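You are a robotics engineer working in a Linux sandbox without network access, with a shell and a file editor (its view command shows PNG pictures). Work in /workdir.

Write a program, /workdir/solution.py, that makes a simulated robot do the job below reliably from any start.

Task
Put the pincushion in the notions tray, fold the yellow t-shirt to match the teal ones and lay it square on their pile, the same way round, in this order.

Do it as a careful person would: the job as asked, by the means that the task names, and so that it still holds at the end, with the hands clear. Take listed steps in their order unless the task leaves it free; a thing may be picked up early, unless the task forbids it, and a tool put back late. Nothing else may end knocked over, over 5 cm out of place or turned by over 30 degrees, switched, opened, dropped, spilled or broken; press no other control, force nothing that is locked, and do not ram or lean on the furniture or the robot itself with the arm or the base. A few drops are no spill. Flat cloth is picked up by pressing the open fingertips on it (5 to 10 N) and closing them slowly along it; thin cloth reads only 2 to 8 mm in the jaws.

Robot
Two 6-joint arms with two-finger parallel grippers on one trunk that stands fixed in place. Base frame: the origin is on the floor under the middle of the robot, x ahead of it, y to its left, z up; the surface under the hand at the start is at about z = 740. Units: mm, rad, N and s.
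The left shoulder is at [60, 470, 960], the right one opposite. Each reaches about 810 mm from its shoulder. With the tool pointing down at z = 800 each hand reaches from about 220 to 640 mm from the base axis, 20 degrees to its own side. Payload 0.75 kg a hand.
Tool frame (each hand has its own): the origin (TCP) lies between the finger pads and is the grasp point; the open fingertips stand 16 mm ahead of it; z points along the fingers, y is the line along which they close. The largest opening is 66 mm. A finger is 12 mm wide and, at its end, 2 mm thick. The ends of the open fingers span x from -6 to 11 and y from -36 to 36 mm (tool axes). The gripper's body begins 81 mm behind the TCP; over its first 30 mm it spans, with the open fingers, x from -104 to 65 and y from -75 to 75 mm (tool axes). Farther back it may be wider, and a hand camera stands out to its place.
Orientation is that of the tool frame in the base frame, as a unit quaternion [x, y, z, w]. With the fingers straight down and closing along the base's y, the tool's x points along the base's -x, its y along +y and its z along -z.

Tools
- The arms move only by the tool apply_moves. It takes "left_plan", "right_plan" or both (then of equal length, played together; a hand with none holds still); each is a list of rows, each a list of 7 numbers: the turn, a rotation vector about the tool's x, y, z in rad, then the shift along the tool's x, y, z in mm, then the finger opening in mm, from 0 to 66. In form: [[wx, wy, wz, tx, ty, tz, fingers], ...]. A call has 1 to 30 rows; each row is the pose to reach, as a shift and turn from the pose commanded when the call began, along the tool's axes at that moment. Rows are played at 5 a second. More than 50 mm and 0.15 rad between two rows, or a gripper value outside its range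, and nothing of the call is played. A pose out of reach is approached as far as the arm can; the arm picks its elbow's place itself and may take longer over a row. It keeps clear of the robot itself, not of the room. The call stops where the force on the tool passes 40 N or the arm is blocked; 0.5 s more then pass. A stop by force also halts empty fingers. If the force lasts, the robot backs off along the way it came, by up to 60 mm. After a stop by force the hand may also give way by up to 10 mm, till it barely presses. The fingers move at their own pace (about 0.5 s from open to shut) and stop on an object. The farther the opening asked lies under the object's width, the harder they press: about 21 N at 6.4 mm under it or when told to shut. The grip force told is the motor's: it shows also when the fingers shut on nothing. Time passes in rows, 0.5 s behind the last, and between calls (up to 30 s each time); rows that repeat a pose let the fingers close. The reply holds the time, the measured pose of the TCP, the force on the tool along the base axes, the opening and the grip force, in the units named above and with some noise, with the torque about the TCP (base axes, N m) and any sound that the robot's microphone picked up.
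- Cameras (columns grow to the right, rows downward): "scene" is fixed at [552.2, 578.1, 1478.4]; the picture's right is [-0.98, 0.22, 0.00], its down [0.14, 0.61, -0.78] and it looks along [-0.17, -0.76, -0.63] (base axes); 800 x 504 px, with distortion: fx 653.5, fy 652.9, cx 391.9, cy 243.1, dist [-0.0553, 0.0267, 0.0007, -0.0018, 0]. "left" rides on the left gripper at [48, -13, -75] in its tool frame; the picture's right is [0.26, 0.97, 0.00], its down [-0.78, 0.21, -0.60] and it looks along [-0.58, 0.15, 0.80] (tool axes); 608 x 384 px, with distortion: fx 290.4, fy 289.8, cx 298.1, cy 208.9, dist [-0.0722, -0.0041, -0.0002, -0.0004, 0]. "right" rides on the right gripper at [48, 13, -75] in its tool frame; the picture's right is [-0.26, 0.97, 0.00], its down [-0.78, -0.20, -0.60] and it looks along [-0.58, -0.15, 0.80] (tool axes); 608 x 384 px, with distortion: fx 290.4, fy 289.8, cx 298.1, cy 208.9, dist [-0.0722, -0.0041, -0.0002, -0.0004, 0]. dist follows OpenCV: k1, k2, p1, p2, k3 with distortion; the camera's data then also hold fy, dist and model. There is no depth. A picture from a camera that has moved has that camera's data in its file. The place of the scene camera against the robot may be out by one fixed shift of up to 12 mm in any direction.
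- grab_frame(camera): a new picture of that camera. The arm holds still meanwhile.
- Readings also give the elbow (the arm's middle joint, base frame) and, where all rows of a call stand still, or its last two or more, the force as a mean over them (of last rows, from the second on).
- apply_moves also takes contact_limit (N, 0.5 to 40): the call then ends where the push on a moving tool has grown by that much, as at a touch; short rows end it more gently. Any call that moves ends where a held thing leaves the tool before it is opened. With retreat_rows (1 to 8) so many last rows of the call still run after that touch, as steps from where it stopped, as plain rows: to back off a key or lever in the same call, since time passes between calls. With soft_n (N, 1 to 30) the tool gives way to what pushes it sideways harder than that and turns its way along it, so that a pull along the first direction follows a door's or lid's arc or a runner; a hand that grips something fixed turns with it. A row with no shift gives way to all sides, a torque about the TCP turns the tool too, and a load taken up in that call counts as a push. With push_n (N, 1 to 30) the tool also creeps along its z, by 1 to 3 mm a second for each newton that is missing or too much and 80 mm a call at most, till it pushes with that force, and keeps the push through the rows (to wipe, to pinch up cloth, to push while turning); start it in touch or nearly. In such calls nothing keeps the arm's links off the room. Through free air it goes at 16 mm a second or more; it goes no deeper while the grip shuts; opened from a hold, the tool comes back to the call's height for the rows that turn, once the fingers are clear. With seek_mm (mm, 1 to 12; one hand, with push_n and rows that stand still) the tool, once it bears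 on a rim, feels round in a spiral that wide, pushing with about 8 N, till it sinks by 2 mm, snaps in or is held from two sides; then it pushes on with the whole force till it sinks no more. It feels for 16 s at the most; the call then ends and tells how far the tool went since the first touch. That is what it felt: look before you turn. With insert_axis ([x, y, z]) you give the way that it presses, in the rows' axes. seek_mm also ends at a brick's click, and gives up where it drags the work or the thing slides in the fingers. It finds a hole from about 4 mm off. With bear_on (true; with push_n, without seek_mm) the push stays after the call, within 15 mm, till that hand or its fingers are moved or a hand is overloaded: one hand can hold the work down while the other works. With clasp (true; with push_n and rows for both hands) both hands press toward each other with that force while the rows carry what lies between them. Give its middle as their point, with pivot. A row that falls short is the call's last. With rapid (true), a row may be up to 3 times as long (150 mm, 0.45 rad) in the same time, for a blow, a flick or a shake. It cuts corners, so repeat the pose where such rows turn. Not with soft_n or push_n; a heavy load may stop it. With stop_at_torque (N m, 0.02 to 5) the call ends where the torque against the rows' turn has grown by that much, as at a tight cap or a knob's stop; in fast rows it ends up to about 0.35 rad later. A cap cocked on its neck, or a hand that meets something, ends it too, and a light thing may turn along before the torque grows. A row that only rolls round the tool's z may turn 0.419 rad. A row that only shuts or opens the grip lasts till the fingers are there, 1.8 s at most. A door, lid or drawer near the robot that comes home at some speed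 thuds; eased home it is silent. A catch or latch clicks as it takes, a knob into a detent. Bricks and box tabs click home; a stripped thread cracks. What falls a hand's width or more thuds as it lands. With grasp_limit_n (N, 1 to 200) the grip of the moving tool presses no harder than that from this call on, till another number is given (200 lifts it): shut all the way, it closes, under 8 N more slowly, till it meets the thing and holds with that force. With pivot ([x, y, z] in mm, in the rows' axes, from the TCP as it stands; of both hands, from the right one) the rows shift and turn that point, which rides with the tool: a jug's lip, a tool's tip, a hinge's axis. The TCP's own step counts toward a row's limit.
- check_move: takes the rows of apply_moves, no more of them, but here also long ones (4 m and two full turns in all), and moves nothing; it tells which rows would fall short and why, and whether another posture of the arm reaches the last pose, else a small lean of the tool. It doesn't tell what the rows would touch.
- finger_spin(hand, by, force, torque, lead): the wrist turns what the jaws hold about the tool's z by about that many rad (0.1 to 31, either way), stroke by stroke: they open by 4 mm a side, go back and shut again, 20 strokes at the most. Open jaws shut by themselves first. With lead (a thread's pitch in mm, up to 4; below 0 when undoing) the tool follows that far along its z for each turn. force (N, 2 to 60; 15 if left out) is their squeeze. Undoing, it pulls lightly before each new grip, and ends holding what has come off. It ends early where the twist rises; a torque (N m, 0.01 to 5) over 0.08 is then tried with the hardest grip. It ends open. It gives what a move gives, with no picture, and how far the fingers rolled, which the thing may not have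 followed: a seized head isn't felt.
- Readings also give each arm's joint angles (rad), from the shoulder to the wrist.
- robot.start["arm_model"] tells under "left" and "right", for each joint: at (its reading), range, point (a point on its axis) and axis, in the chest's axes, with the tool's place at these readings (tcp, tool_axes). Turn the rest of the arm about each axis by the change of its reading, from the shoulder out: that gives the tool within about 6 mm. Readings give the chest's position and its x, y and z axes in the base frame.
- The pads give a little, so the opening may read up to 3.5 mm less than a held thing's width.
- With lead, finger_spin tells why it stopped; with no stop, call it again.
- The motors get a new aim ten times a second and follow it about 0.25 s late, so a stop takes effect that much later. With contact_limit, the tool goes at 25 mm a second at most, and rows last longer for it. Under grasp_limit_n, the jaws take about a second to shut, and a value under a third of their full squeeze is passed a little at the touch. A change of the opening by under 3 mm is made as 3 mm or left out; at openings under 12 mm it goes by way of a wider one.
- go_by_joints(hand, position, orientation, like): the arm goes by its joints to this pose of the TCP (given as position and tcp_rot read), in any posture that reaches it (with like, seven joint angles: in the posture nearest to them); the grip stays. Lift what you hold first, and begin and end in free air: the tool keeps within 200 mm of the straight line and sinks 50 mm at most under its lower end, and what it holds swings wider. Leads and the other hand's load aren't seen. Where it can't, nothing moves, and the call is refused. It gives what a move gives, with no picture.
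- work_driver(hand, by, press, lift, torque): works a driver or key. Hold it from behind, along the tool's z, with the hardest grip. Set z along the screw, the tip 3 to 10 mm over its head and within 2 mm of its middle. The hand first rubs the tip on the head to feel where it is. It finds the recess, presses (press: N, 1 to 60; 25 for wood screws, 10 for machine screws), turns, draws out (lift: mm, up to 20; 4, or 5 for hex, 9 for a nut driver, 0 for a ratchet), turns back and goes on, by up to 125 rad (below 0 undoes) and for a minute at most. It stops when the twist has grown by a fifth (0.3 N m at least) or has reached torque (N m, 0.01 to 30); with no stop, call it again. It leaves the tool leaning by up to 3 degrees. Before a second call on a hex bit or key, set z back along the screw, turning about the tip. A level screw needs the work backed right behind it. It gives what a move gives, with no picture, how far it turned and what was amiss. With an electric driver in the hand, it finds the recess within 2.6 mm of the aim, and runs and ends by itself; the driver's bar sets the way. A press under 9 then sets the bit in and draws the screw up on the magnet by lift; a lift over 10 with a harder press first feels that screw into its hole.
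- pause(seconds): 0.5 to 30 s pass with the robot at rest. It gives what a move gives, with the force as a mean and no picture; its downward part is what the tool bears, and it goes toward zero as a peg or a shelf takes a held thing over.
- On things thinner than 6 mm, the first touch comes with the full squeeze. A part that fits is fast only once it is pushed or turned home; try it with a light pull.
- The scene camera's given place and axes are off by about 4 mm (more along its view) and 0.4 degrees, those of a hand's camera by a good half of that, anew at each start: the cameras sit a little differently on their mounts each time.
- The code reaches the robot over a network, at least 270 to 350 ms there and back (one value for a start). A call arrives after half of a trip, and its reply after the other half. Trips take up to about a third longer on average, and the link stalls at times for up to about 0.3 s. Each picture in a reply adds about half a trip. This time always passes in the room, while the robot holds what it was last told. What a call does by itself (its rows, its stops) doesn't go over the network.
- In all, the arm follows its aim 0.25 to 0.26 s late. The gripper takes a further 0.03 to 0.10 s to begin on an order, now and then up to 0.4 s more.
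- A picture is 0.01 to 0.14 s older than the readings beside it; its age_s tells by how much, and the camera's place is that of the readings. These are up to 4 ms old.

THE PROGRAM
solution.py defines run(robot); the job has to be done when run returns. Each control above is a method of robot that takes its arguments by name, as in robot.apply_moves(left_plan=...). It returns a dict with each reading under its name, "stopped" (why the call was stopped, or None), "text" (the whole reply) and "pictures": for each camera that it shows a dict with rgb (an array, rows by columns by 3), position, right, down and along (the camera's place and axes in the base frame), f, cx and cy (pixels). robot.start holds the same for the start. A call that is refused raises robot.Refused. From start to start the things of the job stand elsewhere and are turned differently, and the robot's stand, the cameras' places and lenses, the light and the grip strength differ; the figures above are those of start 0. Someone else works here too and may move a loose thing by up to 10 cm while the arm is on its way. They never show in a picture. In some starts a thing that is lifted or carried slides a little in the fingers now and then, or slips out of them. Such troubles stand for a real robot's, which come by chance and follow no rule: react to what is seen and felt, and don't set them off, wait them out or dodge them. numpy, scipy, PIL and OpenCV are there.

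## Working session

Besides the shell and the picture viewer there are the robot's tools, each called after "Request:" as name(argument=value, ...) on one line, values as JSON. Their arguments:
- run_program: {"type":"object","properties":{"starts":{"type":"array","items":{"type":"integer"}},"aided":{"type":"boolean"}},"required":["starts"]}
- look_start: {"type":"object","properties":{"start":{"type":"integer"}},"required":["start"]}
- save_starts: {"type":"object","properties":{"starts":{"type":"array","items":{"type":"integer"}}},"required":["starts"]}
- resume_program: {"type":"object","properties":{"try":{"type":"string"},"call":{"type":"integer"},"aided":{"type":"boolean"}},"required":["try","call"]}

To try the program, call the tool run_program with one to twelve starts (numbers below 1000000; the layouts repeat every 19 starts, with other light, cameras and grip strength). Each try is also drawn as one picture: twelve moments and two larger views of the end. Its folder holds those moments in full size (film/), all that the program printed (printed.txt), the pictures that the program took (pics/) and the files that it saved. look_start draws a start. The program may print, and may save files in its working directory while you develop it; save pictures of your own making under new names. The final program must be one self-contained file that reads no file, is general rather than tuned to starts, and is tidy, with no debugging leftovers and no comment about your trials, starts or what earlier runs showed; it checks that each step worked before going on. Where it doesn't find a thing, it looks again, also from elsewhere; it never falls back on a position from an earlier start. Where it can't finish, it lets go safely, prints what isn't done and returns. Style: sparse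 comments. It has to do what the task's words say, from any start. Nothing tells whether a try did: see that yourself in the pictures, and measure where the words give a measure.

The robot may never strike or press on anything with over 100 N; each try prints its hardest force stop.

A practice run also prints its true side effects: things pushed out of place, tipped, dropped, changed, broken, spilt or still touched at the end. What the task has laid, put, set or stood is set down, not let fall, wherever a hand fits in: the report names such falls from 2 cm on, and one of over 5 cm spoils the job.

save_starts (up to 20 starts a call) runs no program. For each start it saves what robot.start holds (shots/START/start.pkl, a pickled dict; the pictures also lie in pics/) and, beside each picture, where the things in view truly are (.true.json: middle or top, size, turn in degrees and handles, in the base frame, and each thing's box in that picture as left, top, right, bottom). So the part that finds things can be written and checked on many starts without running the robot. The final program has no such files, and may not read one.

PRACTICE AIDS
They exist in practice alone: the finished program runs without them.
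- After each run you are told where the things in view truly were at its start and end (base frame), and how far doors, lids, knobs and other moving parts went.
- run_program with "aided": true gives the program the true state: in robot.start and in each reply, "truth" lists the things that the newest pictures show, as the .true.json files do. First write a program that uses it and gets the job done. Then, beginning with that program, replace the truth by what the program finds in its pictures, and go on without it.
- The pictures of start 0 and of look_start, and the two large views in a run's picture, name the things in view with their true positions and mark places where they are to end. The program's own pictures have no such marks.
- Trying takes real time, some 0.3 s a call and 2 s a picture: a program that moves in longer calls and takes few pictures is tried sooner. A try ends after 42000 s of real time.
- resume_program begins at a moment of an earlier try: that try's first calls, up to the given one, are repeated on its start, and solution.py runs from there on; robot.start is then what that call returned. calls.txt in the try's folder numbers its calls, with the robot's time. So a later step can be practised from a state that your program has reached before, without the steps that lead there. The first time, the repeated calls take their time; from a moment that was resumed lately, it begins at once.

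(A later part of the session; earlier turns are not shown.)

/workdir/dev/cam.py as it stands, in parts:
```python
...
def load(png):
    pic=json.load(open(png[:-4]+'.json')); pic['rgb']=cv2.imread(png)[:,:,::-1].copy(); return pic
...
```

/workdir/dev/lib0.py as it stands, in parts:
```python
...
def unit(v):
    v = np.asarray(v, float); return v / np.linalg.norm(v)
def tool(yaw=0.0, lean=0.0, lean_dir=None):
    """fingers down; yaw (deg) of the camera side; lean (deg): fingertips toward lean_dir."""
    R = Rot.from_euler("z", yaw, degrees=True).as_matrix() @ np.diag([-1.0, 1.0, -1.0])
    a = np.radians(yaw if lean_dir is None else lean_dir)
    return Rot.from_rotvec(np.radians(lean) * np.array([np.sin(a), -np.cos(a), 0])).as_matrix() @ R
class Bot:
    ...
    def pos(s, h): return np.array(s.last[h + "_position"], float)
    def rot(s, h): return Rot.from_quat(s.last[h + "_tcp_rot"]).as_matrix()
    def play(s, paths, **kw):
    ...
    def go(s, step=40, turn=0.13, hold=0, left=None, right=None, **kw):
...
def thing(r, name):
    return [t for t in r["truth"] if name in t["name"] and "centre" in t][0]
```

View /workdir/tmp/m0.png

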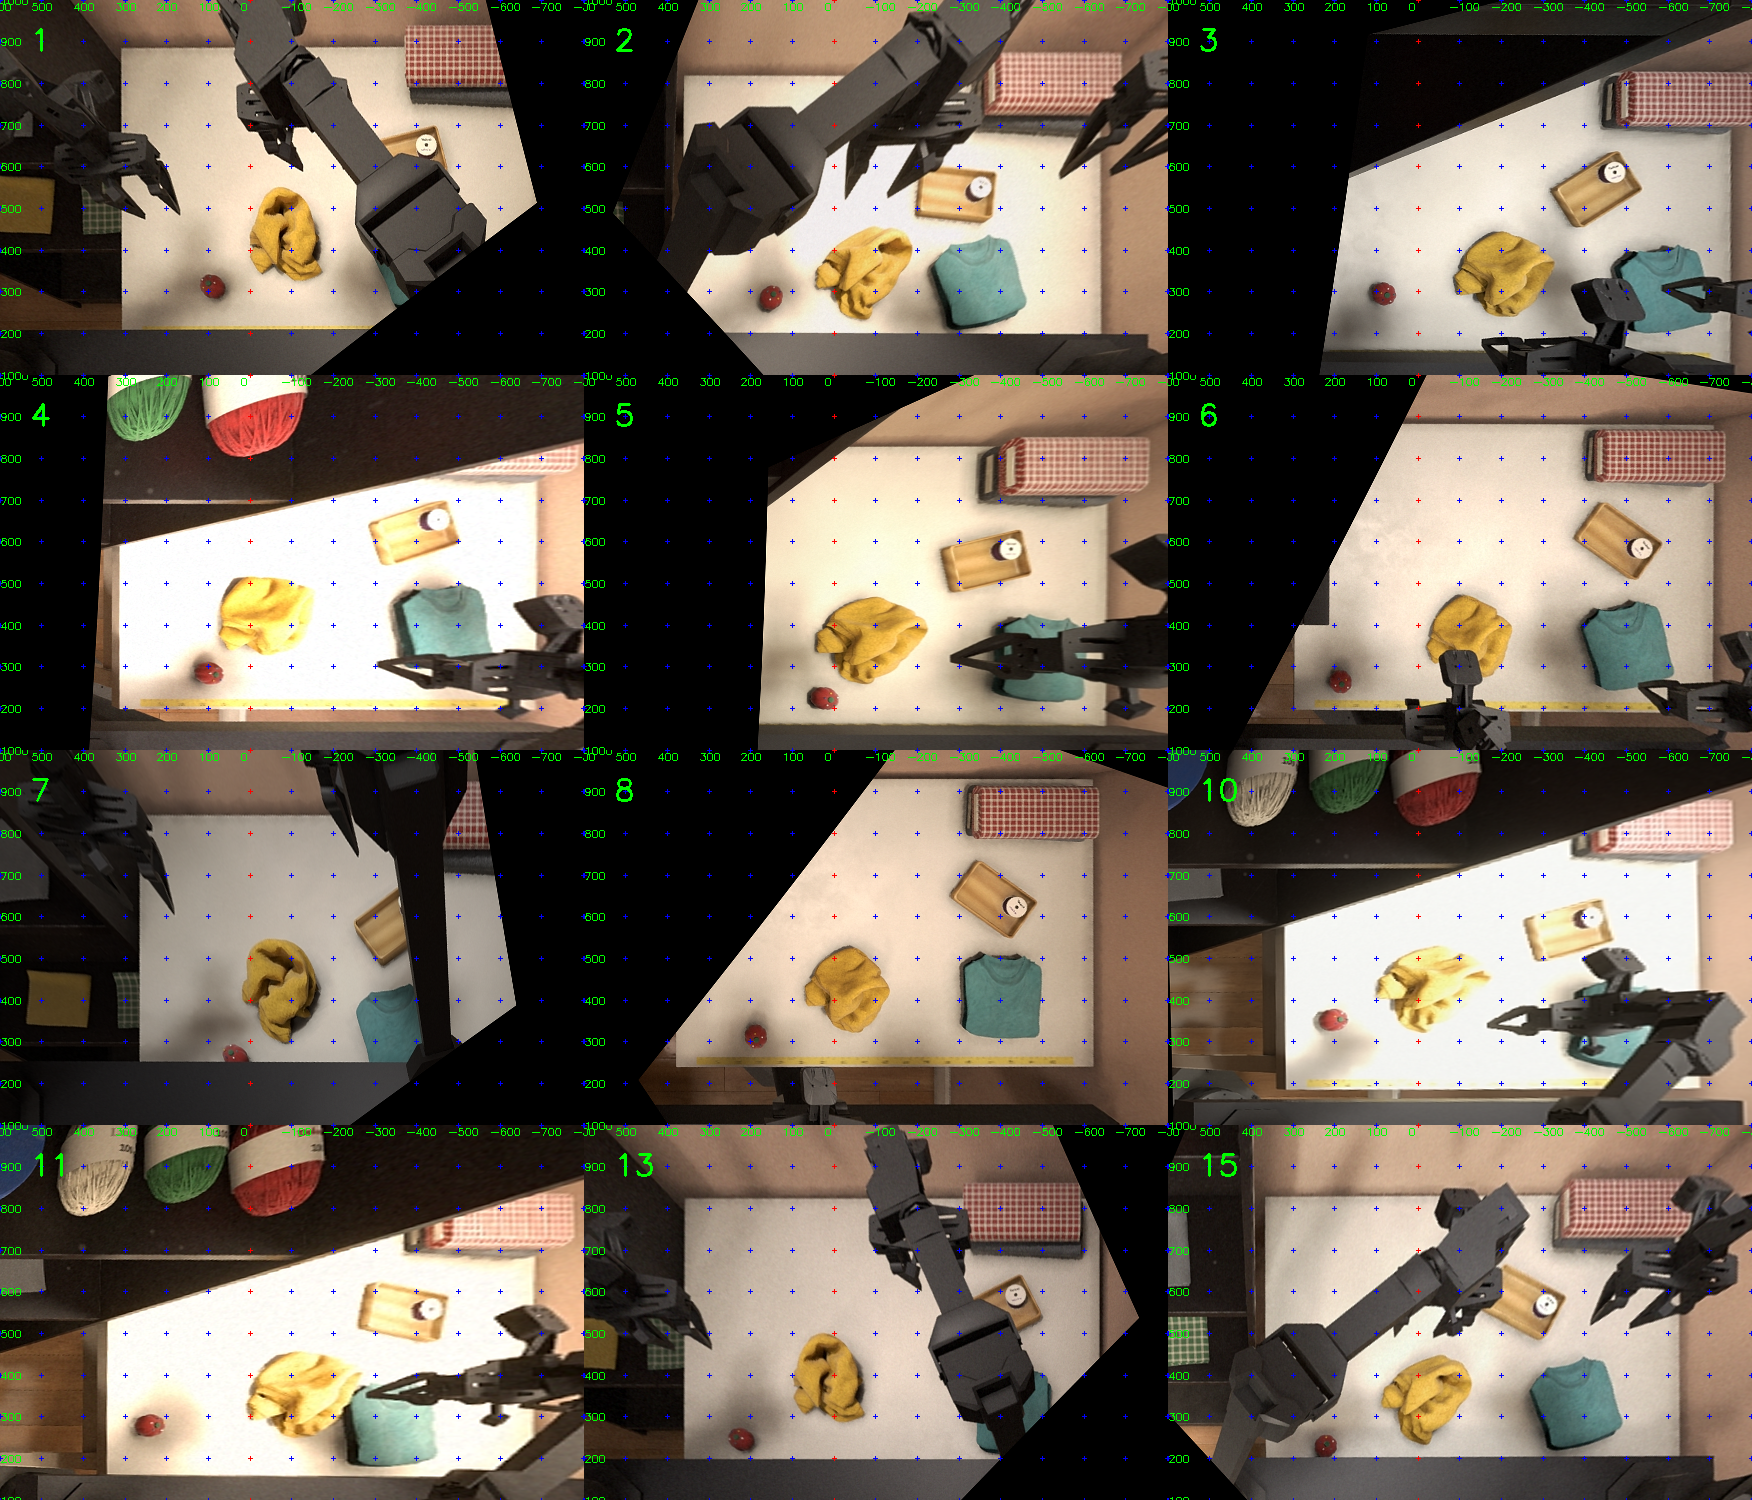

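```bash
cd /workdir; python3 -c "
import pickle,json,numpy as np
np.set_printoptions(suppress=True,linewidth=200,precision=1)
for s in [0,19,1,20,2,21,3,22,4,23,8,27,46,11,30]:
    d=pickle.load(open(f'shots/{s}/start.pkl','rb'))
    T={}
    for c in ['scene','left','right']:
        for t in json.load(open(f'shots/{s}/pics/000_{c}.true.json'))['things']:
            key=(t['name'],tuple(t.get('centre',t.get('top'))))
            T[key]=t
    print('==',s,'cam',d['pictures']['scene']['position'],d['pictures']['scene']['f'],d['pictures']['left']['f'],'L',d['left_position'],'R',d['right_position'], [k[1] for k in T if k[0] in('pincushion','yellow t-shirt','folded teal t-shirt')])
"
python3 -c "
import pickle,cv2,numpy as np
ims=[]
for s in list(range(19,38))+[46]:
    d=pickle.load(open(f'shots/{s}/start.pkl','rb'))
    im=d['pictures']['scene']['rgb'][:,:,::-1].copy()
    cv2.putText(im,str(s),(10,40),0,1.4,(0,255,0),3)
    ims.append(cv2.resize(im,(440,277),interpolation=cv2.INTER_AREA))
cv2.imwrite(f'tmp/m0.png',np.vstack([np.hstack(ims[i:i+4]) for i in range(0,20,4)]))
"
```

```text
== 0 cam [ 552.2  578.1 1478.4] 653.5 290.4 L [288.4, 18.2, 1037.7] R [376.1, -275.2, 1009.1] [(277.0, 97.0, 756.0), (506.0, -80.0, 770.0), (393.0, -470.0, 770.0), (385.0, -476.0, 750.0)]
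== 19 cam [ 497.6  627.4 1419.8] 653.5 290.4 L [345.1, 78.5, 1039.0] R [424.7, -290.7, 1036.9] [(277.0, 97.0, 756.0), (506.0, -80.0, 770.0), (393.0, -470.0, 770.0), (385.0, -476.0, 750.0)]
== 1 cam [-118.8 -455.3 1634.4] 653.5 290.4 L [347.8, 56.5, 970.0] R [371.1, -256.8, 1036.9] [(306.0, 87.0, 756.0), (426.0, -86.0, 770.0), (365.0, -385.0, 770.0), (362.0, -390.0, 750.0)]
== 20 cam [ 506.2 1157.7 1931. ] 653.5 290.4 L [344.3, 76.2, 970.4] R [363.5, -275.9, 1072.1] [(306.0, 87.0, 756.0), (426.0, -86.0, 770.0), (365.0, -385.0, 770.0), (362.0, -389.0, 750.0)]
== 2 cam [ -98.7  413.4 1514.9] 593.3 290.4 L [342.8, 85.1, 1005.0] R [312.0, -166.0, 1075.5] [(290.0, 159.0, 756.0), (355.0, -55.0, 770.0), (327.0, -316.0, 770.0), (323.0, -320.0, 750.0)]
== 21 cam [ 502.4  658.1 1353.9] 653.5 290.4 L [344.2, 77.6, 970.3] R [324.3, -138.9, 1029.7] [(290.0, 159.0, 756.0), (355.0, -55.0, 770.0), (327.0, -316.0, 770.0), (323.0, -320.0, 750.0)]
== 3 cam [ 449.9  485.3 1576.4] 634.4 290.4 L [285.6, 46.8, 1056.9] R [363.7, -299.1, 1000.8] [(307.0, 95.0, 756.0), (359.0, -178.0, 770.0), (324.0, -542.0, 770.0), (320.0, -546.0, 750.0)]
== 22 cam [-150.3 -400.4 1656.4] 653.5 290.4 L [349.6, 45.0, 969.5] R [414.0, -418.1, 1073.9] [(307.0, 95.0, 756.0), (359.0, -178.0, 770.0), (324.0, -542.0, 770.0), (320.0, -546.0, 750.0)]
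== 4 cam [ 450.1  945.5 1585.9] 653.5 290.4 L [351.0, 38.0, 1004.6] R [454.3, -374.5, 1014.8] [(285.0, 117.0, 756.0), (424.0, -6.0, 770.0), (398.0, -420.0, 770.0), (393.0, -425.0, 750.0)]
== 23 cam [ 501.8  640.1 1400.4] 653.5 290.4 L [344.7, 76.1, 970.5] R [445.4, -328.8, 1002.9] [(285.0, 117.0, 756.0), (424.0, -6.0, 770.0), (398.0, -420.0, 770.0), (393.0, -425.0, 750.0)]
== 8 cam [ 785.4  261.  1707.4] 653.5 290.4 L [336.0, 109.4, 1001.5] R [307.6, -174.5, 1092.8] [(327.0, 175.0, 756.0), (441.0, -43.0, 770.0), (425.0, -396.0, 770.0), (419.0, -403.0, 750.0)]
== 27 cam [ 416.2  903.7 1713. ] 653.5 290.4 L [273.9, 96.0, 1086.2] R [341.7, -240.3, 1035.1] [(327.0, 175.0, 756.0), (441.0, -43.0, 770.0), (425.0, -396.0, 770.0), (419.0, -403.0, 750.0)]
== 46 cam [ 545.2  517.  1608.5] 653.5 290.4 L [335.4, 111.9, 997.7] R [320.1, -149.4, 1058.2] [(327.0, 175.0, 756.0), (441.0, -43.0, 770.0), (425.0, -396.0, 770.0), (419.0, -403.0, 750.0)]
== 11 cam [ 223.8 1381.1 1825.1] 653.5 290.4 L [327.7, 132.1, 1031.3] R [318.7, -152.3, 1021.1] [(291.0, 281.0, 756.0), (370.0, -57.0, 770.0), (299.0, -260.0, 770.0), (295.0, -267.0, 750.0)]
== 30 cam [-357.  1692.1 2065.7] 653.5 290.4 L [388.4, 151.1, 970.5] R [311.1, -168.1, 1064.7] [(291.0, 281.0, 756.0), (370.0, -57.0, 770.0), (299.0, -260.0, 770.0), (295.0, -267.0, 750.0)]
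```

View /workdir/tmp/m0.png

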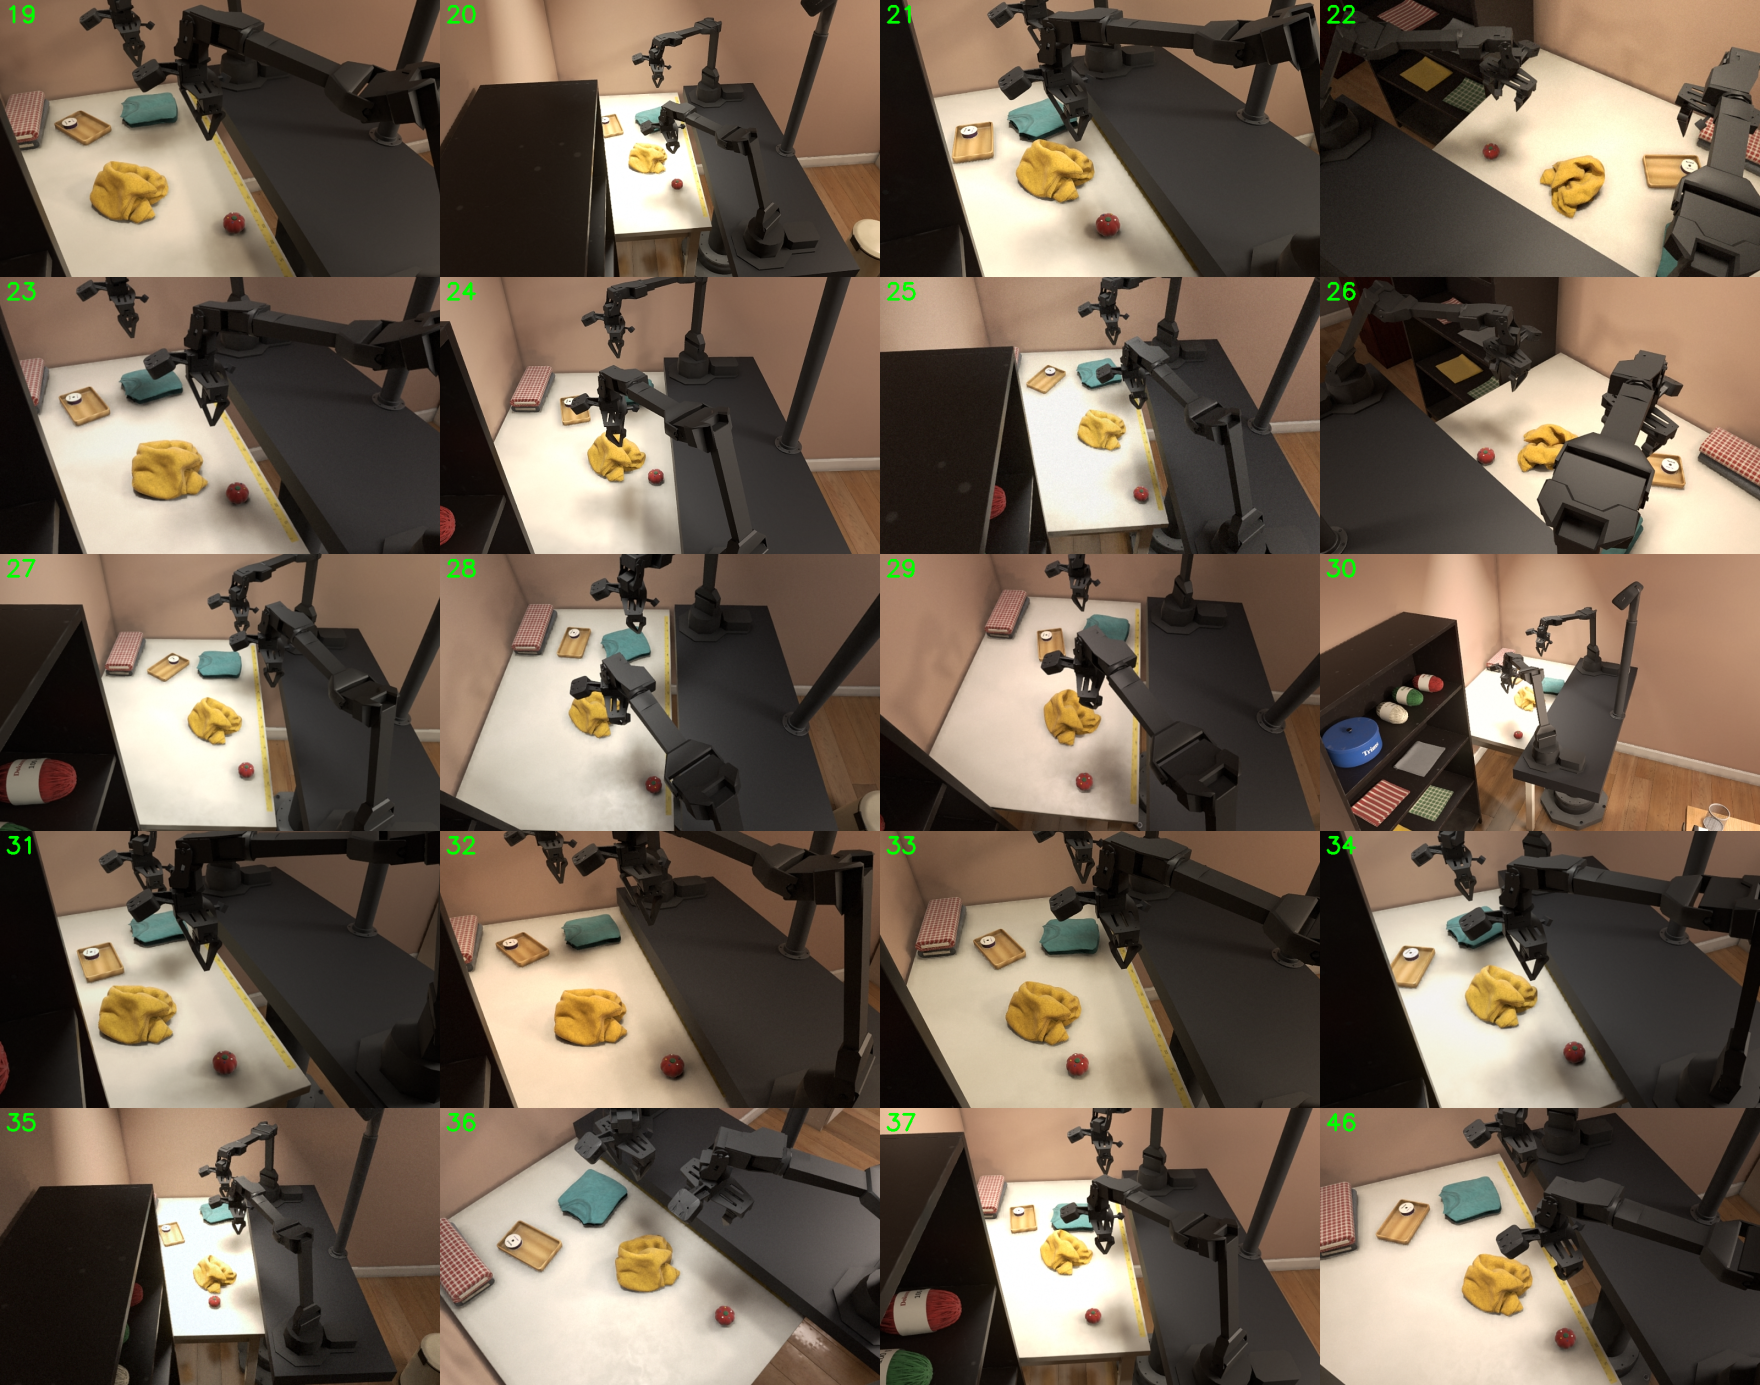

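```bash
cd /workdir; cat >> dev/lib0.py <<'EOF'
SH = {"left": np.array([60.0, 470, 960]), "right": np.array([60.0, -470, 960])}
def azim(h, p): return np.degrees(np.arctan2(p[1] - SH[h][1], p[0] - SH[h][0]))
def reach_ok(h, p, R, lim=592):
    w = np.asarray(p, float) - 200 * R[:, 2] - SH[h]
    d = np.linalg.norm(w)
    if d > lim or d < 200: return False
    a = np.arctan2(np.hypot(w[0], w[1]), w[2]) + np.arccos((d * d + 300**2 - 305.8**2) / (2 * d * 300))
    az = np.arctan2(w[1], w[0]); f = np.array([np.sin(a) * np.cos(az), np.sin(a) * np.sin(az), np.cos(a)])
    return np.arccos(np.clip(f @ R[:, 2], -1, 1)) < 2.1
def auto(h, p, yaw=None, lean0=0, free=False):
    az = azim(h, p)
    yaw = az if yaw is None else yaw
    for lean in np.arange(lean0, 100, 2.0):
        R = tool(yaw, lean, az if free else None)
        if reach_ok(h, p, R): return R
    raise RuntimeError(f"unreachable {h} {p}")
def truth(b, cam="scene", name=""):
    r = b.robot.grab_frame(camera=cam); b.n += 1
    pickle.dump(r, open(f"snap_{b.n:03d}_{cam}_{name}.pkl", "wb"))
    Y = thing(r, "yellow")
    print(f"  snap {b.n} {name}: own", np.array(Y["own_corners"]).astype(int).tolist(), "neck", Y["neck"], "open", Y["lies_open"], "top", Y["top_z"])
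    return np.array(Y["own_corners"]), np.array(Y["neck"]), Y
def pinch(b, g, z=740, opening=40, push=6, hover=60):
    """g: {hand: (xy, yaw)}"""
    T = {}
    for h, (xy, yaw) in g.items():
        tip = np.array([xy[0], xy[1], z], float); R = auto(h, tip + [0, 0, 16], yaw)
        R = auto(h, tip - 16 * R[:, 2], yaw); T[h] = tip - 16 * R[:, 2], R
    b.go(**{h: (p + [0, 0, hover], R, opening) for h, (p, R) in T.items()})
    b.go(step=25, **{h: (p + [0, 0, 4], R) for h, (p, R) in T.items()})
    b.play({h: [(b.p[h], b.R[h], opening)] * 3 + [(b.p[h], b.R[h], o) for o in np.linspace(opening, 0, 6)[1:]] for h in T}, push_n=push)
    print(b.last["text"][:0], [l for l in b.last["text"].split("\n") if "joint" not in l and "chest" not in l and "elbow" not in l])
    for h in T: b.p[h], b.R[h] = b.pos(h), b.rot(h)
PARK = {"left": ([260, 260, 1120], tool(-45, 0)), "right": ([260, -330, 1120], tool(35, 0))}
def carry(b, step=45, hold=0, lean0=0, **goals):
    return b.go(step=step, hold=hold, **{h: (p, auto(h, p, lean0=lean0)) for h, p in goals.items()})
EOF
cat > dev/e2.py <<'EOF'
def run(robot):
    b = Bot(robot); t0 = time.time(); print("wall start", t0)
    cam = robot.start["pictures"]["scene"]["position"]
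    b.go(**PARK)
    C, neck, Y = truth(b)
    c = np.array(Y["centre"])
    inw = lambda p, d: (p + d * unit((c - p) * [1, 1, 0]))[:2]
    if abs(cam[0] - 785) < 2:      # sleeve tip, then hem corner
        pinch(b, {"left": (inw(C[2], 12), None)}, hover=120)
        carry(b, left=b.p["left"] + [0, 0, 100]); truth(b)
        carry(b, left=[400, 120, 1000]); truth(b)
        carry(b, left=[400, 50, 1290], hold=3); truth(b)
        carry(b, left=[520, 60, 1000]); carry(b, left=[330, 250, 790]); truth(b)
        b.go(left=(None, None, 50)); b.go(left=(b.p["left"] + [0, 0, 100],)); b.go(**PARK); truth(b)
    elif abs(cam[0] - 653) < 2:    # neck, drag
        pinch(b, {"left": (neck[:2], None)}, hover=120, opening=50)
        carry(b, left=b.p["left"] + [0, 0, 100]); truth(b)
        carry(b, left=[450, 20, 1180], hold=3); truth(b)
        carry(b, left=[600, 20, 1080]); carry(b, left=[280, 20, 790]); truth(b)
        b.go(left=(None, None, 50)); b.go(left=(b.p["left"] + [0, 0, 100],)); b.go(**PARK); truth(b)
    else:                          # sleeve tip and hem corner
        pinch(b, {"left": (inw(C[2], 12), None)}, hover=120)
        carry(b, left=b.p["left"] + [0, 60, 20]); C, neck, Y = truth(b)
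        pinch(b, {"right": (inw(C[0], 12), None)}, hover=120)
        carry(b, left=[400, 150, 900], right=[400, -150, 900]); truth(b)
        carry(b, left=[450, 200, 1100], right=[450, -200, 1100], hold=2); truth(b)
        carry(b, left=[520, 220, 950], right=[520, -220, 950], hold=2); truth(b)
        carry(b, left=[380, 220, 780], right=[380, -220, 780]); truth(b)
        b.go(left=(None, None, 50), right=(None, None, 50)); b.go(left=(b.p["left"] + [0, 0, 100],), right=(b.p["right"] + [0, 0, 100],)); b.go(**PARK); truth(b)
    for k in range(3):
        t1 = time.time(); robot.pause(seconds=1); print("pause wall", time.time() - t1)
    print("wall end", time.time(), time.time() - t0)
EOF
cat dev/lib0.py dev/e2.py > solution.py
```

```text
(no output)
```

Request:
run_program(starts=[8,6,36], aided=true)

```text
start 8: the program ran to its end; ended at 34 s after 21 calls; force stops 0; side effects: none; picture: runs/004_start8/film.png
truly, at the start (base frame, mm): pincushion middle [327.0, 175.0, 756.0], turned -85.0 degrees; notions tray top [648.0, -386.0, 745.0], turned -126.0 degrees; yellow t-shirt middle [441.0, -43.0, 770.0], its own corners (two of the hem, then the upper outer ends) [[385.0, -55.0, 741.0], [403.0, 7.0, 741.0], [431.0, 54.0, 741.0], [483.0, -65.0, 741.0]], the middle of its top edge [433.0, 9.0, 773.0], 22% lying open; folded teal t-shirt middle [425.0, -396.0, 770.0], turned -92.0 degrees; folded teal t-shirt middle [419.0, -403.0, 750.0], turned -95.0 degrees
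truly, at the end (base frame, mm): pincushion middle [327.0, 175.0, 756.0], turned -85.0 degrees; notions tray top [648.0, -386.0, 745.0], turned -126.0 degrees; yellow t-shirt middle [454.0, 109.0, 760.0], its own corners (two of the hem, then the upper outer ends) [[428.0, 75.0, 741.0], [485.0, 110.0, 742.0], [307.0, 265.0, 747.0], [502.0, 34.0, 741.0]], the middle of its top edge [491.0, 169.0, 744.0], 33% lying open; folded teal t-shirt middle [425.0, -396.0, 770.0], turned -92.0 degrees; folded teal t-shirt middle [419.0, -403.0, 750.0], turned -95.0 degrees
1.7] open 40.1 
  t=10.4 wall=72.2 left cmd [432.2  42.1 760. ] err [ 3.7 -5.2 -1.4] rot [-0.9 -0.5  0.1] F [-0.3, 1.5, 8.7] open 3.7 
 ['t: 10.4', 'left_position: [435.9, 36.9, 758.6]', 'left_tcp_rot: [0.414, 0.91, -0.005, 0.007]', 'left_ft_force: [-0.3, 1.5, 8.7]', 'left_mean force: [-2.91, 3.37, 6.35]', 'left_torque: [0.06, 0.15, -0.02]', 'left_opening: 3.7', 'left_grasp_force: 21.5', 'right_position: [259.7, -329.3, 1120.0]', 'right_tcp_rot: [-0.301, 0.954, 0.003, -0.001]', 'right_ft_force: [2.8, 2.9, 1.9]', 'right_mean force: [2.21, 2.77, 2.01]', 'right_torque: [-0.04, -0.05, -0.06]', 'right_opening: 66.0', 'right_grasp_force: 0.0']
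  t=11.8 wall=27.6 left cmd [435.9  36.9 858.6] err [ -4.5   6.5 -26.9] rot [1.8 1.6 0.1] F [0.7, -1.6, -3.5] open 3.7 
  snap 2 : own [[385, -55, 741], [402, 7, 742], [418, 62, 820], [483, -64, 741]] neck [431.0, 28.0, 819.0] open 0.22 top 836.0
  t=13.9 wall=32.2 left cmd [ 400.  120. 1000.] err [ -0.9  -2.5 -17. ] rot [ 1.   0.9 -0.3] F [6.4, -8.4, 0.8] open 3.7 
  snap 3 : own [[388, -46, 741], [334, 30, 741], [384, 135, 970], [446, 36, 741]] neck [419.0, 86.0, 914.0] open 0.22 top 984.0
  t=17.3 wall=54.9 left cmd [ 400.   50. 1290.] err [  2.9   0.8 -10.5] rot [0.9 0.8 0.5] F [1.5, -0.3, 1.8] open 3.7 
  snap 4 : own [[418, 75, 846], [395, 88, 980], [403, 55, 1255], [467, 38, 886]] neck [432.0, 93.0, 1106.0] open 0.11 top 1286.0
  t=20.0 wall=35.0 left cmd [ 520.   60. 1000.] err [ -6.8   0.2 -12.3] rot [ 0.9  0.9 -0.6] F [-9.4, 8.5, -3.5] open 3.7 
  t=22.4 wall=46.8 left cmd [330. 250. 790.] err [-2.2 -1.1 -6.3] rot [ 0.2  0.4 -0.1] F [2.0, -3.7, -1.1] open 3.7 
  snap 5 : own [[428, 75, 741], [485, 110, 742], [312, 264, 770], [502, 34, 741]] neck [490.0, 169.0, 744.0] open 0.32 top 802.0
  t=24.3 wall=18.7 left cmd [330. 250. 790.] err [-3.1 -0.2 -7.4] rot [ 0.2  0.4 -0.1] F [2.9, -3.3, -1.7] open 50.0 
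  t=25.8 wall=1.2 left cmd [330. 250. 890.] err [ -6.5   3.1 -12.4] rot [ 0.8  1.2 -0.2] F [-0.6, -1.8, -3.5] open 50.0 
  t=28.0 wall=1.7 left cmd [ 260.  260. 1120.] err [ -0.3   2.5 -11.5] rot [1.2 1.1 0.1] F [1.2, 1.1, -3.3] open 50.0 
  t=28.0 wall=1.7 right cmd [ 260. -330. 1120.] err [-0.7 -0.1 -0.3] rot [0.3 0.3 0. ] F [1.2, 0.8, 0.5] open 66.0 
  snap 6 : own [[428, 75, 741], [485, 110, 742], [307, 265, 747], [502, 34, 741]] neck [491.0, 169.0, 744.0] open 0.33 top 801.0
pause wall 1.4823880195617676
pause wall 1.0571081638336182
pause wall 1.0244181156158447
wall end 1798810235.9847457 333.51962757110596

start 6: the program ran to its end; ended at 34 s after 19 calls; force stops 0; side effects: none; picture: runs/004_start6/film.png
truly, at the start (base frame, mm): pincushion middle [270.0, 206.0, 756.0], turned -138.0 degrees; notions tray top [606.0, -446.0, 745.0], turned -126.0 degrees; yellow t-shirt middle [382.0, -97.0, 770.0], its own corners (two of the hem, then the upper outer ends) [[332.0, -123.0, 741.0], [332.0, -59.0, 741.0], [346.0, -6.0, 741.0], [429.0, -105.0, 741.0]], the middle of its top edge [361.0, -48.0, 772.0], 22% lying open; folded teal t-shirt middle [363.0, -457.0, 770.0], turned -76.0 degrees; folded teal t-shirt middle [359.0, -461.0, 750.0], turned -79.0 degrees; notions tray middle [606.0, -446.0, 751.0], turned -126.0 degrees; binding reel middle [589.0, -495.0, 753.0], turned -141.0 degrees
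truly, at the end (base frame, mm): pincushion middle [270.0, 206.0, 756.0], turned -138.0 degrees; notions tray top [606.0, -446.0, 745.0], turned -126.0 degrees; yellow t-shirt middle [409.0, 34.0, 757.0], its own corners (two of the hem, then the upper outer ends) [[580.0, 20.0, 748.0], [529.0, -37.0, 742.0], [280.0, 80.0, 761.0], [458.0, 36.0, 742.0]], the middle of its top edge [277.0, 21.0, 763.0], 33% lying open; folded teal t-shirt middle [363.0, -457.0, 770.0], turned -76.0 degrees; folded teal t-shirt middle [359.0, -461.0, 750.0], turned -79.0 degrees
72.0] open 0.22 top 839.0
  t=5.7 wall=2.2 left cmd [360.7 -47.5 876. ] err [3.7 2.1 1.3] rot [ 0.2 -0.1  0.9] F [-6.0, 9.2, -0.1] open 50.0 
  t=7.5 wall=15.1 left cmd [360.7 -47.5 760. ] err [ 2.7 -1.7  6.6] rot [-0.3 -0.2  0.5] F [-2.1, 3.7, 2.6] open 50.0 
  t=11.4 wall=95.6 left cmd [360.7 -47.5 760. ] err [ 2.9 -6.3 -0.9] rot [-1.2 -0.6  0.2] F [-1.1, 3.1, 8.5] open 6.5 
 ['t: 11.4', 'left_position: [363.6, -53.8, 759.1]', 'left_tcp_rot: [0.497, 0.867, -0.015, 0.025]', 'left_ft_force: [-1.1, 3.1, 8.5]', 'left_mean force: [-1.65, 3.2, 7.21]', 'left_torque: [-0.04, 0.08, 0.02]', 'left_opening: 6.5', 'left_grasp_force: 16.0', 'right_position: [260.7, -331.0, 1120.6]', 'right_tcp_rot: [-0.298, 0.954, 0.0, 0.002]', 'right_ft_force: [2.4, 0.8, 1.6]', 'right_mean force: [2.71, 0.96, 1.55]', 'right_torque: [-0.02, 0.02, -0.01]', 'right_opening: 65.9', 'right_grasp_force: 0.1']
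  t=12.9 wall=42.2 left cmd [363.6 -53.8 859.1] err [ -1.7   3.8 -25.8] rot [2.  1.2 0.2] F [7.2, -12.7, -2.0] open 6.5 
  snap 2 : own [[332, -124, 742], [333, -61, 742], [351, 0, 793], [427, -104, 741]] neck [367.0, -50.0, 823.0] open 0.19 top 859.0
  t=16.6 wall=68.4 left cmd [ 450.   20. 1180.] err [  3.3  -4.6 -24.3] rot [ 2.1  1.7 -0.2] F [-1.4, 1.3, -4.3] open 6.1 
  snap 3 : own [[530, 20, 846], [452, -19, 871], [449, 41, 1096], [466, 2, 976]] neck [464.0, 11.0, 1149.0] open 0.11 top 1175.0
  t=19.0 wall=37.6 left cmd [ 600.   20. 1080.] err [ -3.6   1.3 -16. ] rot [ 1.5  1.7 -0.2] F [-10.2, 8.2, -3.1] open 6.1 
  t=21.9 wall=58.1 left cmd [280.  20. 790.] err [ 1.2  3.3 -4.6] rot [ 0.4 -0.2 -0.2] F [0.9, -0.2, 1.2] open 5.0 
  snap 4 : own [[579, 20, 748], [529, -37, 742], [283, 83, 760], [458, 36, 742]] neck [285.0, 24.0, 773.0] open 0.32 top 800.0
  t=23.8 wall=25.4 left cmd [280.  20. 790.] err [ 0.7  4.5 -5.4] rot [ 0.6 -0.1 -0.2] F [0.2, -0.7, 2.1] open 49.7 
  t=25.3 wall=13.4 left cmd [280.  20. 890.] err [ -0.2   6.4 -23. ] rot [ 2.4  0.8 -0.1] F [0.5, -0.4, -2.5] open 49.7 
  t=28.0 wall=1.9 left cmd [ 260.  260. 1120.] err [ -0.1  -0.6 -10.8] rot [ 1.4  1.  -0. ] F [-0.1, 0.3, -2.5] open 49.7 
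  t=28.0 wall=1.9 right cmd [ 260. -330. 1120.] err [ 0.  -0.7  0.3] rot [ 0.1 -0.2 -0.2] F [1.0, 0.8, 0.7] open 65.9 
  snap 5 : own [[580, 20, 748], [529, -37, 742], [280, 80, 761], [458, 36, 742]] neck [277.0, 21.0, 763.0] open 0.33 top 792.0
pause wall 1.4240350723266602
pause wall 1.274942398071289
pause wall 1.226837396621704
wall end 1798810301.0776336 396.0670163631439

start 36: the program ran to its end; ended at 45 s after 25 calls; force stops 0; side effects: none; picture: runs/004_start36/film.png
truly, at the start (base frame, mm): pincushion middle [318.0, 205.0, 756.0], turned 129.0 degrees; notions tray top [559.0, -352.0, 745.0], turned -74.0 degrees; yellow t-shirt middle [360.0, -60.0, 770.0], its own corners (two of the hem, then the upper outer ends) [[306.0, -78.0, 741.0], [316.0, -15.0, 741.0], [339.0, 35.0, 741.0], [405.0, -76.0, 741.0]], the middle of its top edge [346.0, -9.0, 773.0], 21% lying open; folded teal t-shirt middle [314.0, -347.0, 770.0], turned -79.0 degrees; folded teal t-shirt middle [309.0, -352.0, 750.0], turned -81.0 degrees; notions tray middle [559.0, -352.0, 751.0], turned -74.0 degrees
truly, at the end (base frame, mm): pincushion middle [318.0, 205.0, 756.0], turned 129.0 degrees; notions tray top [559.0, -352.0, 745.0], turned -74.0 degrees; yellow t-shirt middle [415.0, -165.0, 760.0], its own corners (two of the hem, then the upper outer ends) [[437.0, -217.0, 742.0], [398.0, -185.0, 744.0], [371.0, -148.0, 753.0], [457.0, -150.0, 741.0]], the middle of its top edge [328.0, -110.0, 745.0], 29% lying open; folded teal t-shirt middle [313.0, -347.0, 770.0], turned -79.0 degrees; folded teal t-shirt middle [309.0, -352.0, 750.0], turned -81.0 degrees
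 wall=36.4 left cmd [400. 150. 900.] err [-14.7 -12.6 -18.3] rot [ 0.4  1.1 -1.8] F [-0.9, -7.7, -2.8] open 3.7 
  t=26.1 wall=36.4 right cmd [ 400. -150.  900.] err [-16.3   8.2 -19.6] rot [-1.5  2.1  1.6] F [-0.1, 7.1, -4.0] open 3.6 
  snap 3 : own [[337, -170, 744], [342, -108, 769], [373, 148, 872], [407, -75, 741]] neck [436.0, 73.0, 742.0] open 0.25 top 885.0
  t=28.7 wall=39.7 left cmd [ 450.  200. 1100.] err [-30.8 -45.4  -8.8] rot [-2.   0.6 -6.2] F [-10.2, -10.1, -7.8] open 3.9 
  t=28.7 wall=39.7 right cmd [ 450. -200. 1100.] err [-30.1  51.2 -10.2] rot [1.2 1.7 6.5] F [-11.4, 10.4, -6.6] open 4.1 
  snap 4 : own [[367, -177, 919], [389, -107, 978], [407, 165, 1081], [449, -96, 796]] neck [454.0, 59.0, 919.0] open 0.19 top 1095.0
  t=31.2 wall=35.8 left cmd [520. 220. 950.] err [-35.6 -65.5  -2. ] rot [-3.1  0.4 -6.9] F [-0.7, -21.7, 2.5] open 4.1 
  t=31.2 wall=35.8 right cmd [ 520. -220.  950.] err [-36.5  67.7  -5.1] rot [2.  1.5 7.3] F [-3.5, 19.5, 1.1] open 4.2 
  snap 5 : own [[426, -174, 773], [453, -106, 834], [472, 163, 938], [461, -101, 741]] neck [516.0, 55.0, 778.0] open 0.22 top 952.0
  t=33.5 wall=36.2 left cmd [380. 220. 780.] err [-16.1 -54.   12.6] rot [-4.5 -1.6 -3.9] F [3.2, -31.6, 0.9] open 4.1 
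  t=33.5 wall=36.2 right cmd [ 380. -220.  780.] err [-17.4  49.7  11.2] rot [ 3.5 -1.5  4.1] F [4.4, 32.6, 0.5] open 3.6 
  snap 6 : own [[426, -174, 742], [381, -124, 741], [354, 176, 781], [461, -102, 741]] neck [508.0, 53.0, 747.0] open 0.46 top 796.0
  t=35.3 wall=21.1 left cmd [380. 220. 780.] err [ 1.4  4.6 -3. ] rot [ 0.4 -0.   0.4] F [1.9, -0.3, 1.7] open 49.8 
  t=35.3 wall=21.1 right cmd [ 380. -220.  780.] err [-4.  -7.9 -3.2] rot [-1.2  1.  -0.4] F [2.4, 0.2, 2.0] open 50.0 
  t=36.7 wall=18.7 left cmd [380. 220. 880.] err [ -2.6   6.4 -14.7] rot [1.5 1.4 0.4] F [0.4, 1.1, -3.6] open 49.8 
  t=36.7 wall=18.7 right cmd [ 380. -220.  880.] err [ -8.2  -7.1 -15.5] rot [-2.3  2.4 -0. ] F [0.0, -0.1, -3.3] open 50.0 
  t=39.1 wall=3.0 left cmd [ 260.  260. 1120.] err [  1.9   1.7 -13.1] rot [ 1.3  1.1 -0. ] F [-0.4, -0.2, -3.9] open 49.8 
  t=39.1 wall=3.0 right cmd [ 260. -330. 1120.] err [ 1.   2.2 -7.6] rot [-2.   2.1  0.1] F [-1.1, -0.2, -2.7] open 50.0 
  snap 7 : own [[437, -217, 742], [398, -185, 744], [371, -148, 753], [457, -150, 741]] neck [328.0, -110.0, 745.0] open 0.29 top 811.0
pause wall 1.1766407489776611
pause wall 1.2110958099365234
pause wall 1.1560776233673096
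wall end 1798810495.9875753 590.0171844959259
```

View /workdir/runs/004_start8/film.png

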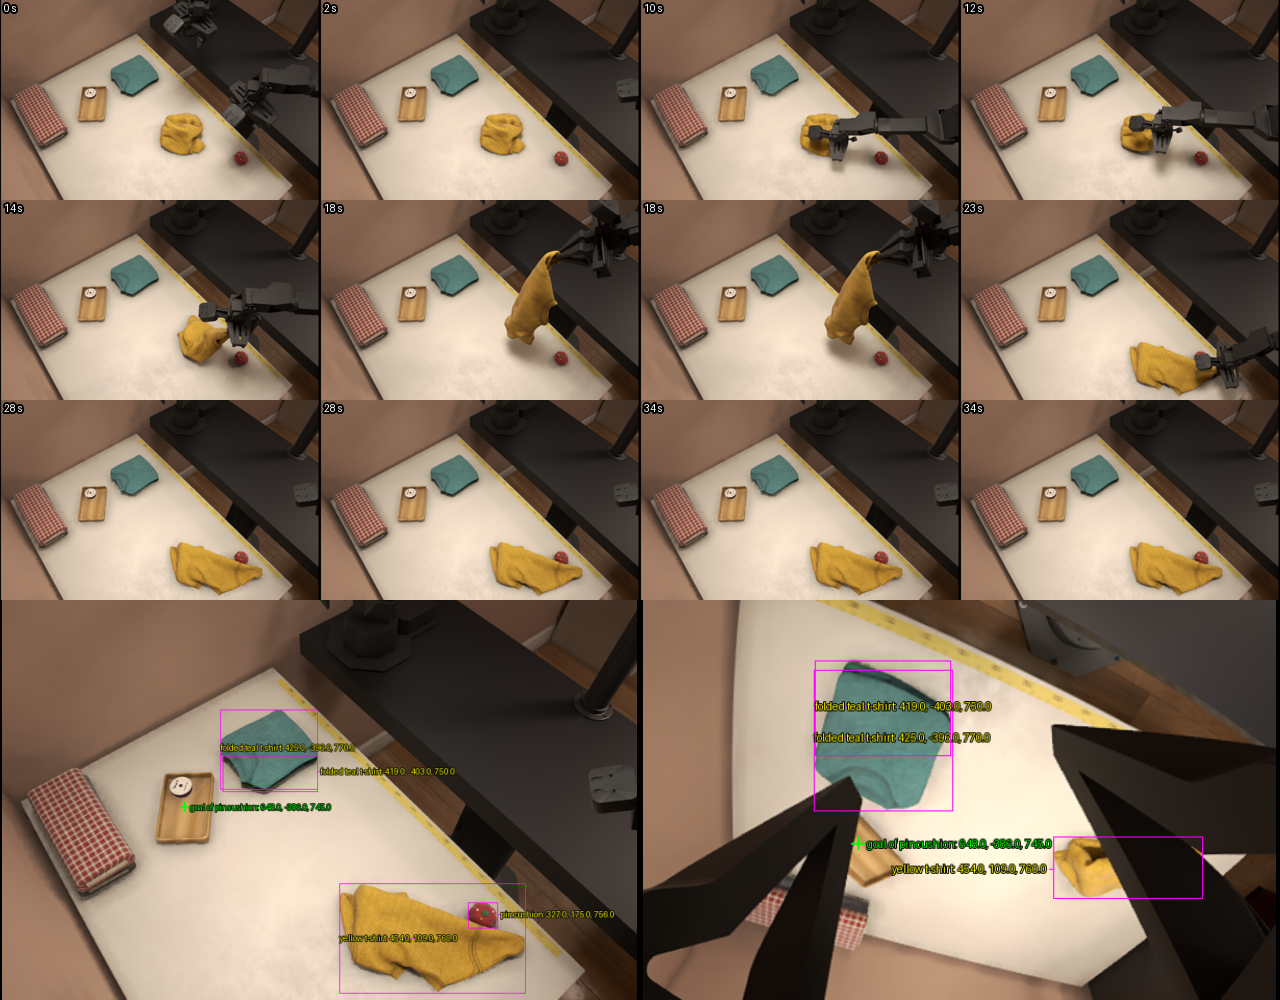

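View /workdir/runs/004_start36/film.png

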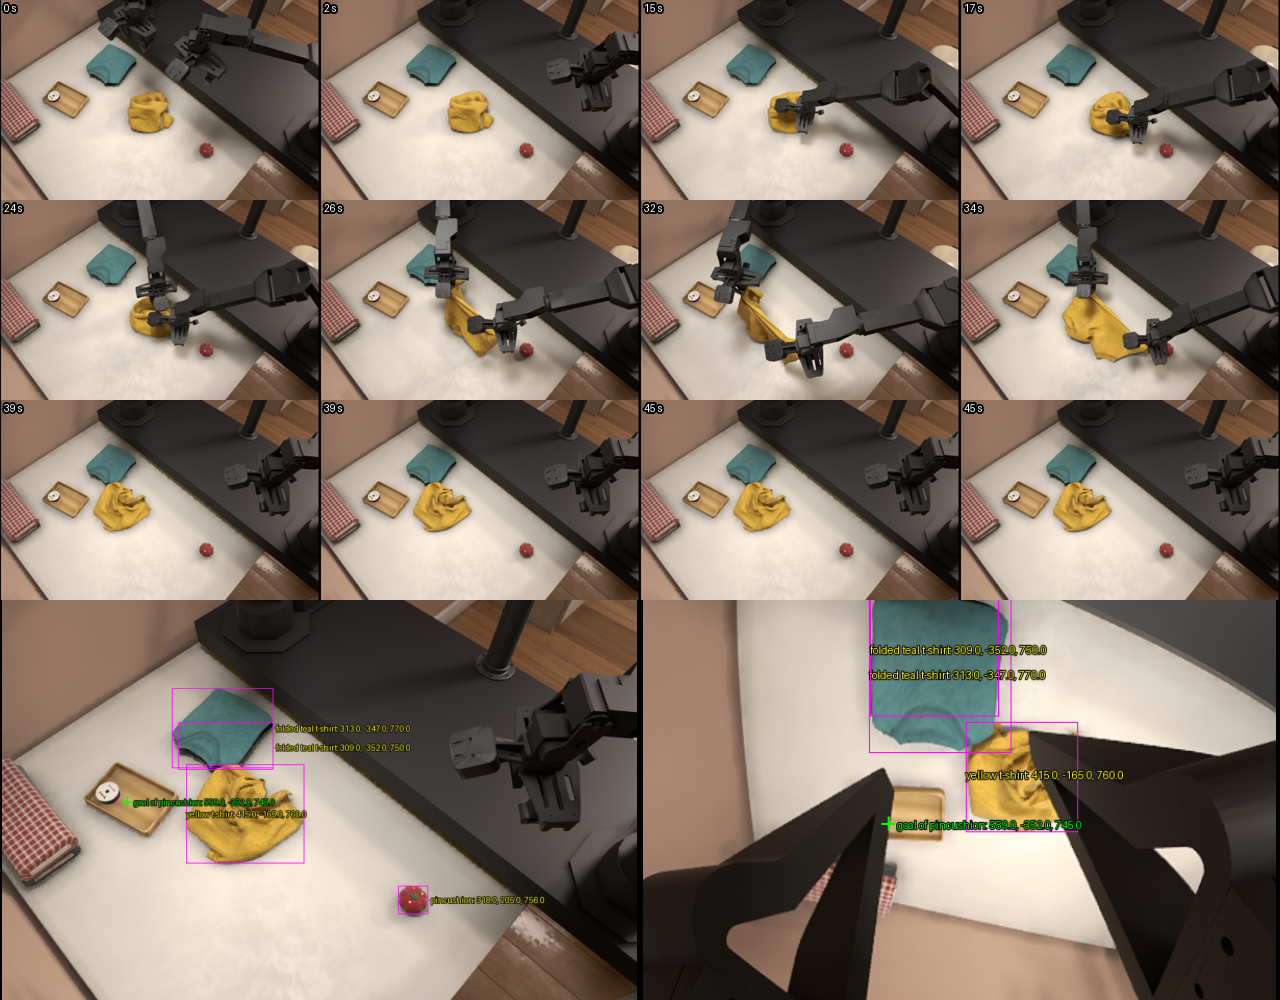

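```bash
cd /workdir; cat > dev/crop.py <<'EOF'
import sys,glob,cv2,numpy as np
# montage of crops around the yellow cloth
out=sys.argv[1]; cols=int(sys.argv[2]); w=int(sys.argv[3]); files=sys.argv[4:]
ims=[]
for f in files:
    im=cv2.imread(f); hsv=cv2.cvtColor(im,cv2.COLOR_BGR2HSV)
    m=((hsv[...,0]>13)&(hsv[...,0]<30)&(hsv[...,1]>160)&(hsv[...,2]>50)).astype(np.uint8)
    m=cv2.morphologyEx(m,cv2.MORPH_OPEN,np.ones((7,7)))
    n,l,st,_=cv2.connectedComponentsWithStats(m)
    if n>1:
        k=1+np.argmax(st[1:,4]); x,y,a,b,_=st[k]; h=max(int(max(a,b)*0.62),110); cx,cy=x+a//2,y+b//2
    else: cx,cy,h=im.shape[1]//2,im.shape[0]//2,im.shape[1]//2
    p=cv2.copyMakeBorder(im,h,h,h,h,cv2.BORDER_CONSTANT)
    c=cv2.resize(p[cy:cy+2*h,cx:cx+2*h],(w,w),interpolation=cv2.INTER_CUBIC)
    cv2.putText(c,f.split('/')[-3][-8:]+' '+f.split('/')[-1][:-4],(5,16),0,0.5,(0,160,0),1); ims.append(c)
while len(ims)%cols: ims.append(ims[0]*0)
cv2.imwrite(out,np.vstack([np.hstack(ims[i:i+cols]) for i in range(0,len(ims),cols)]))
EOF
python3 dev/crop.py tmp/m0.png 4 420 $(ls runs/004_start8/pics/*scene.png | tail -4) $(ls runs/004_start6/pics/*scene.png | tail -4)  $(ls runs/004_start36/pics/*scene.png | tail -5 | head -4)
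```

```text
(no output)
```

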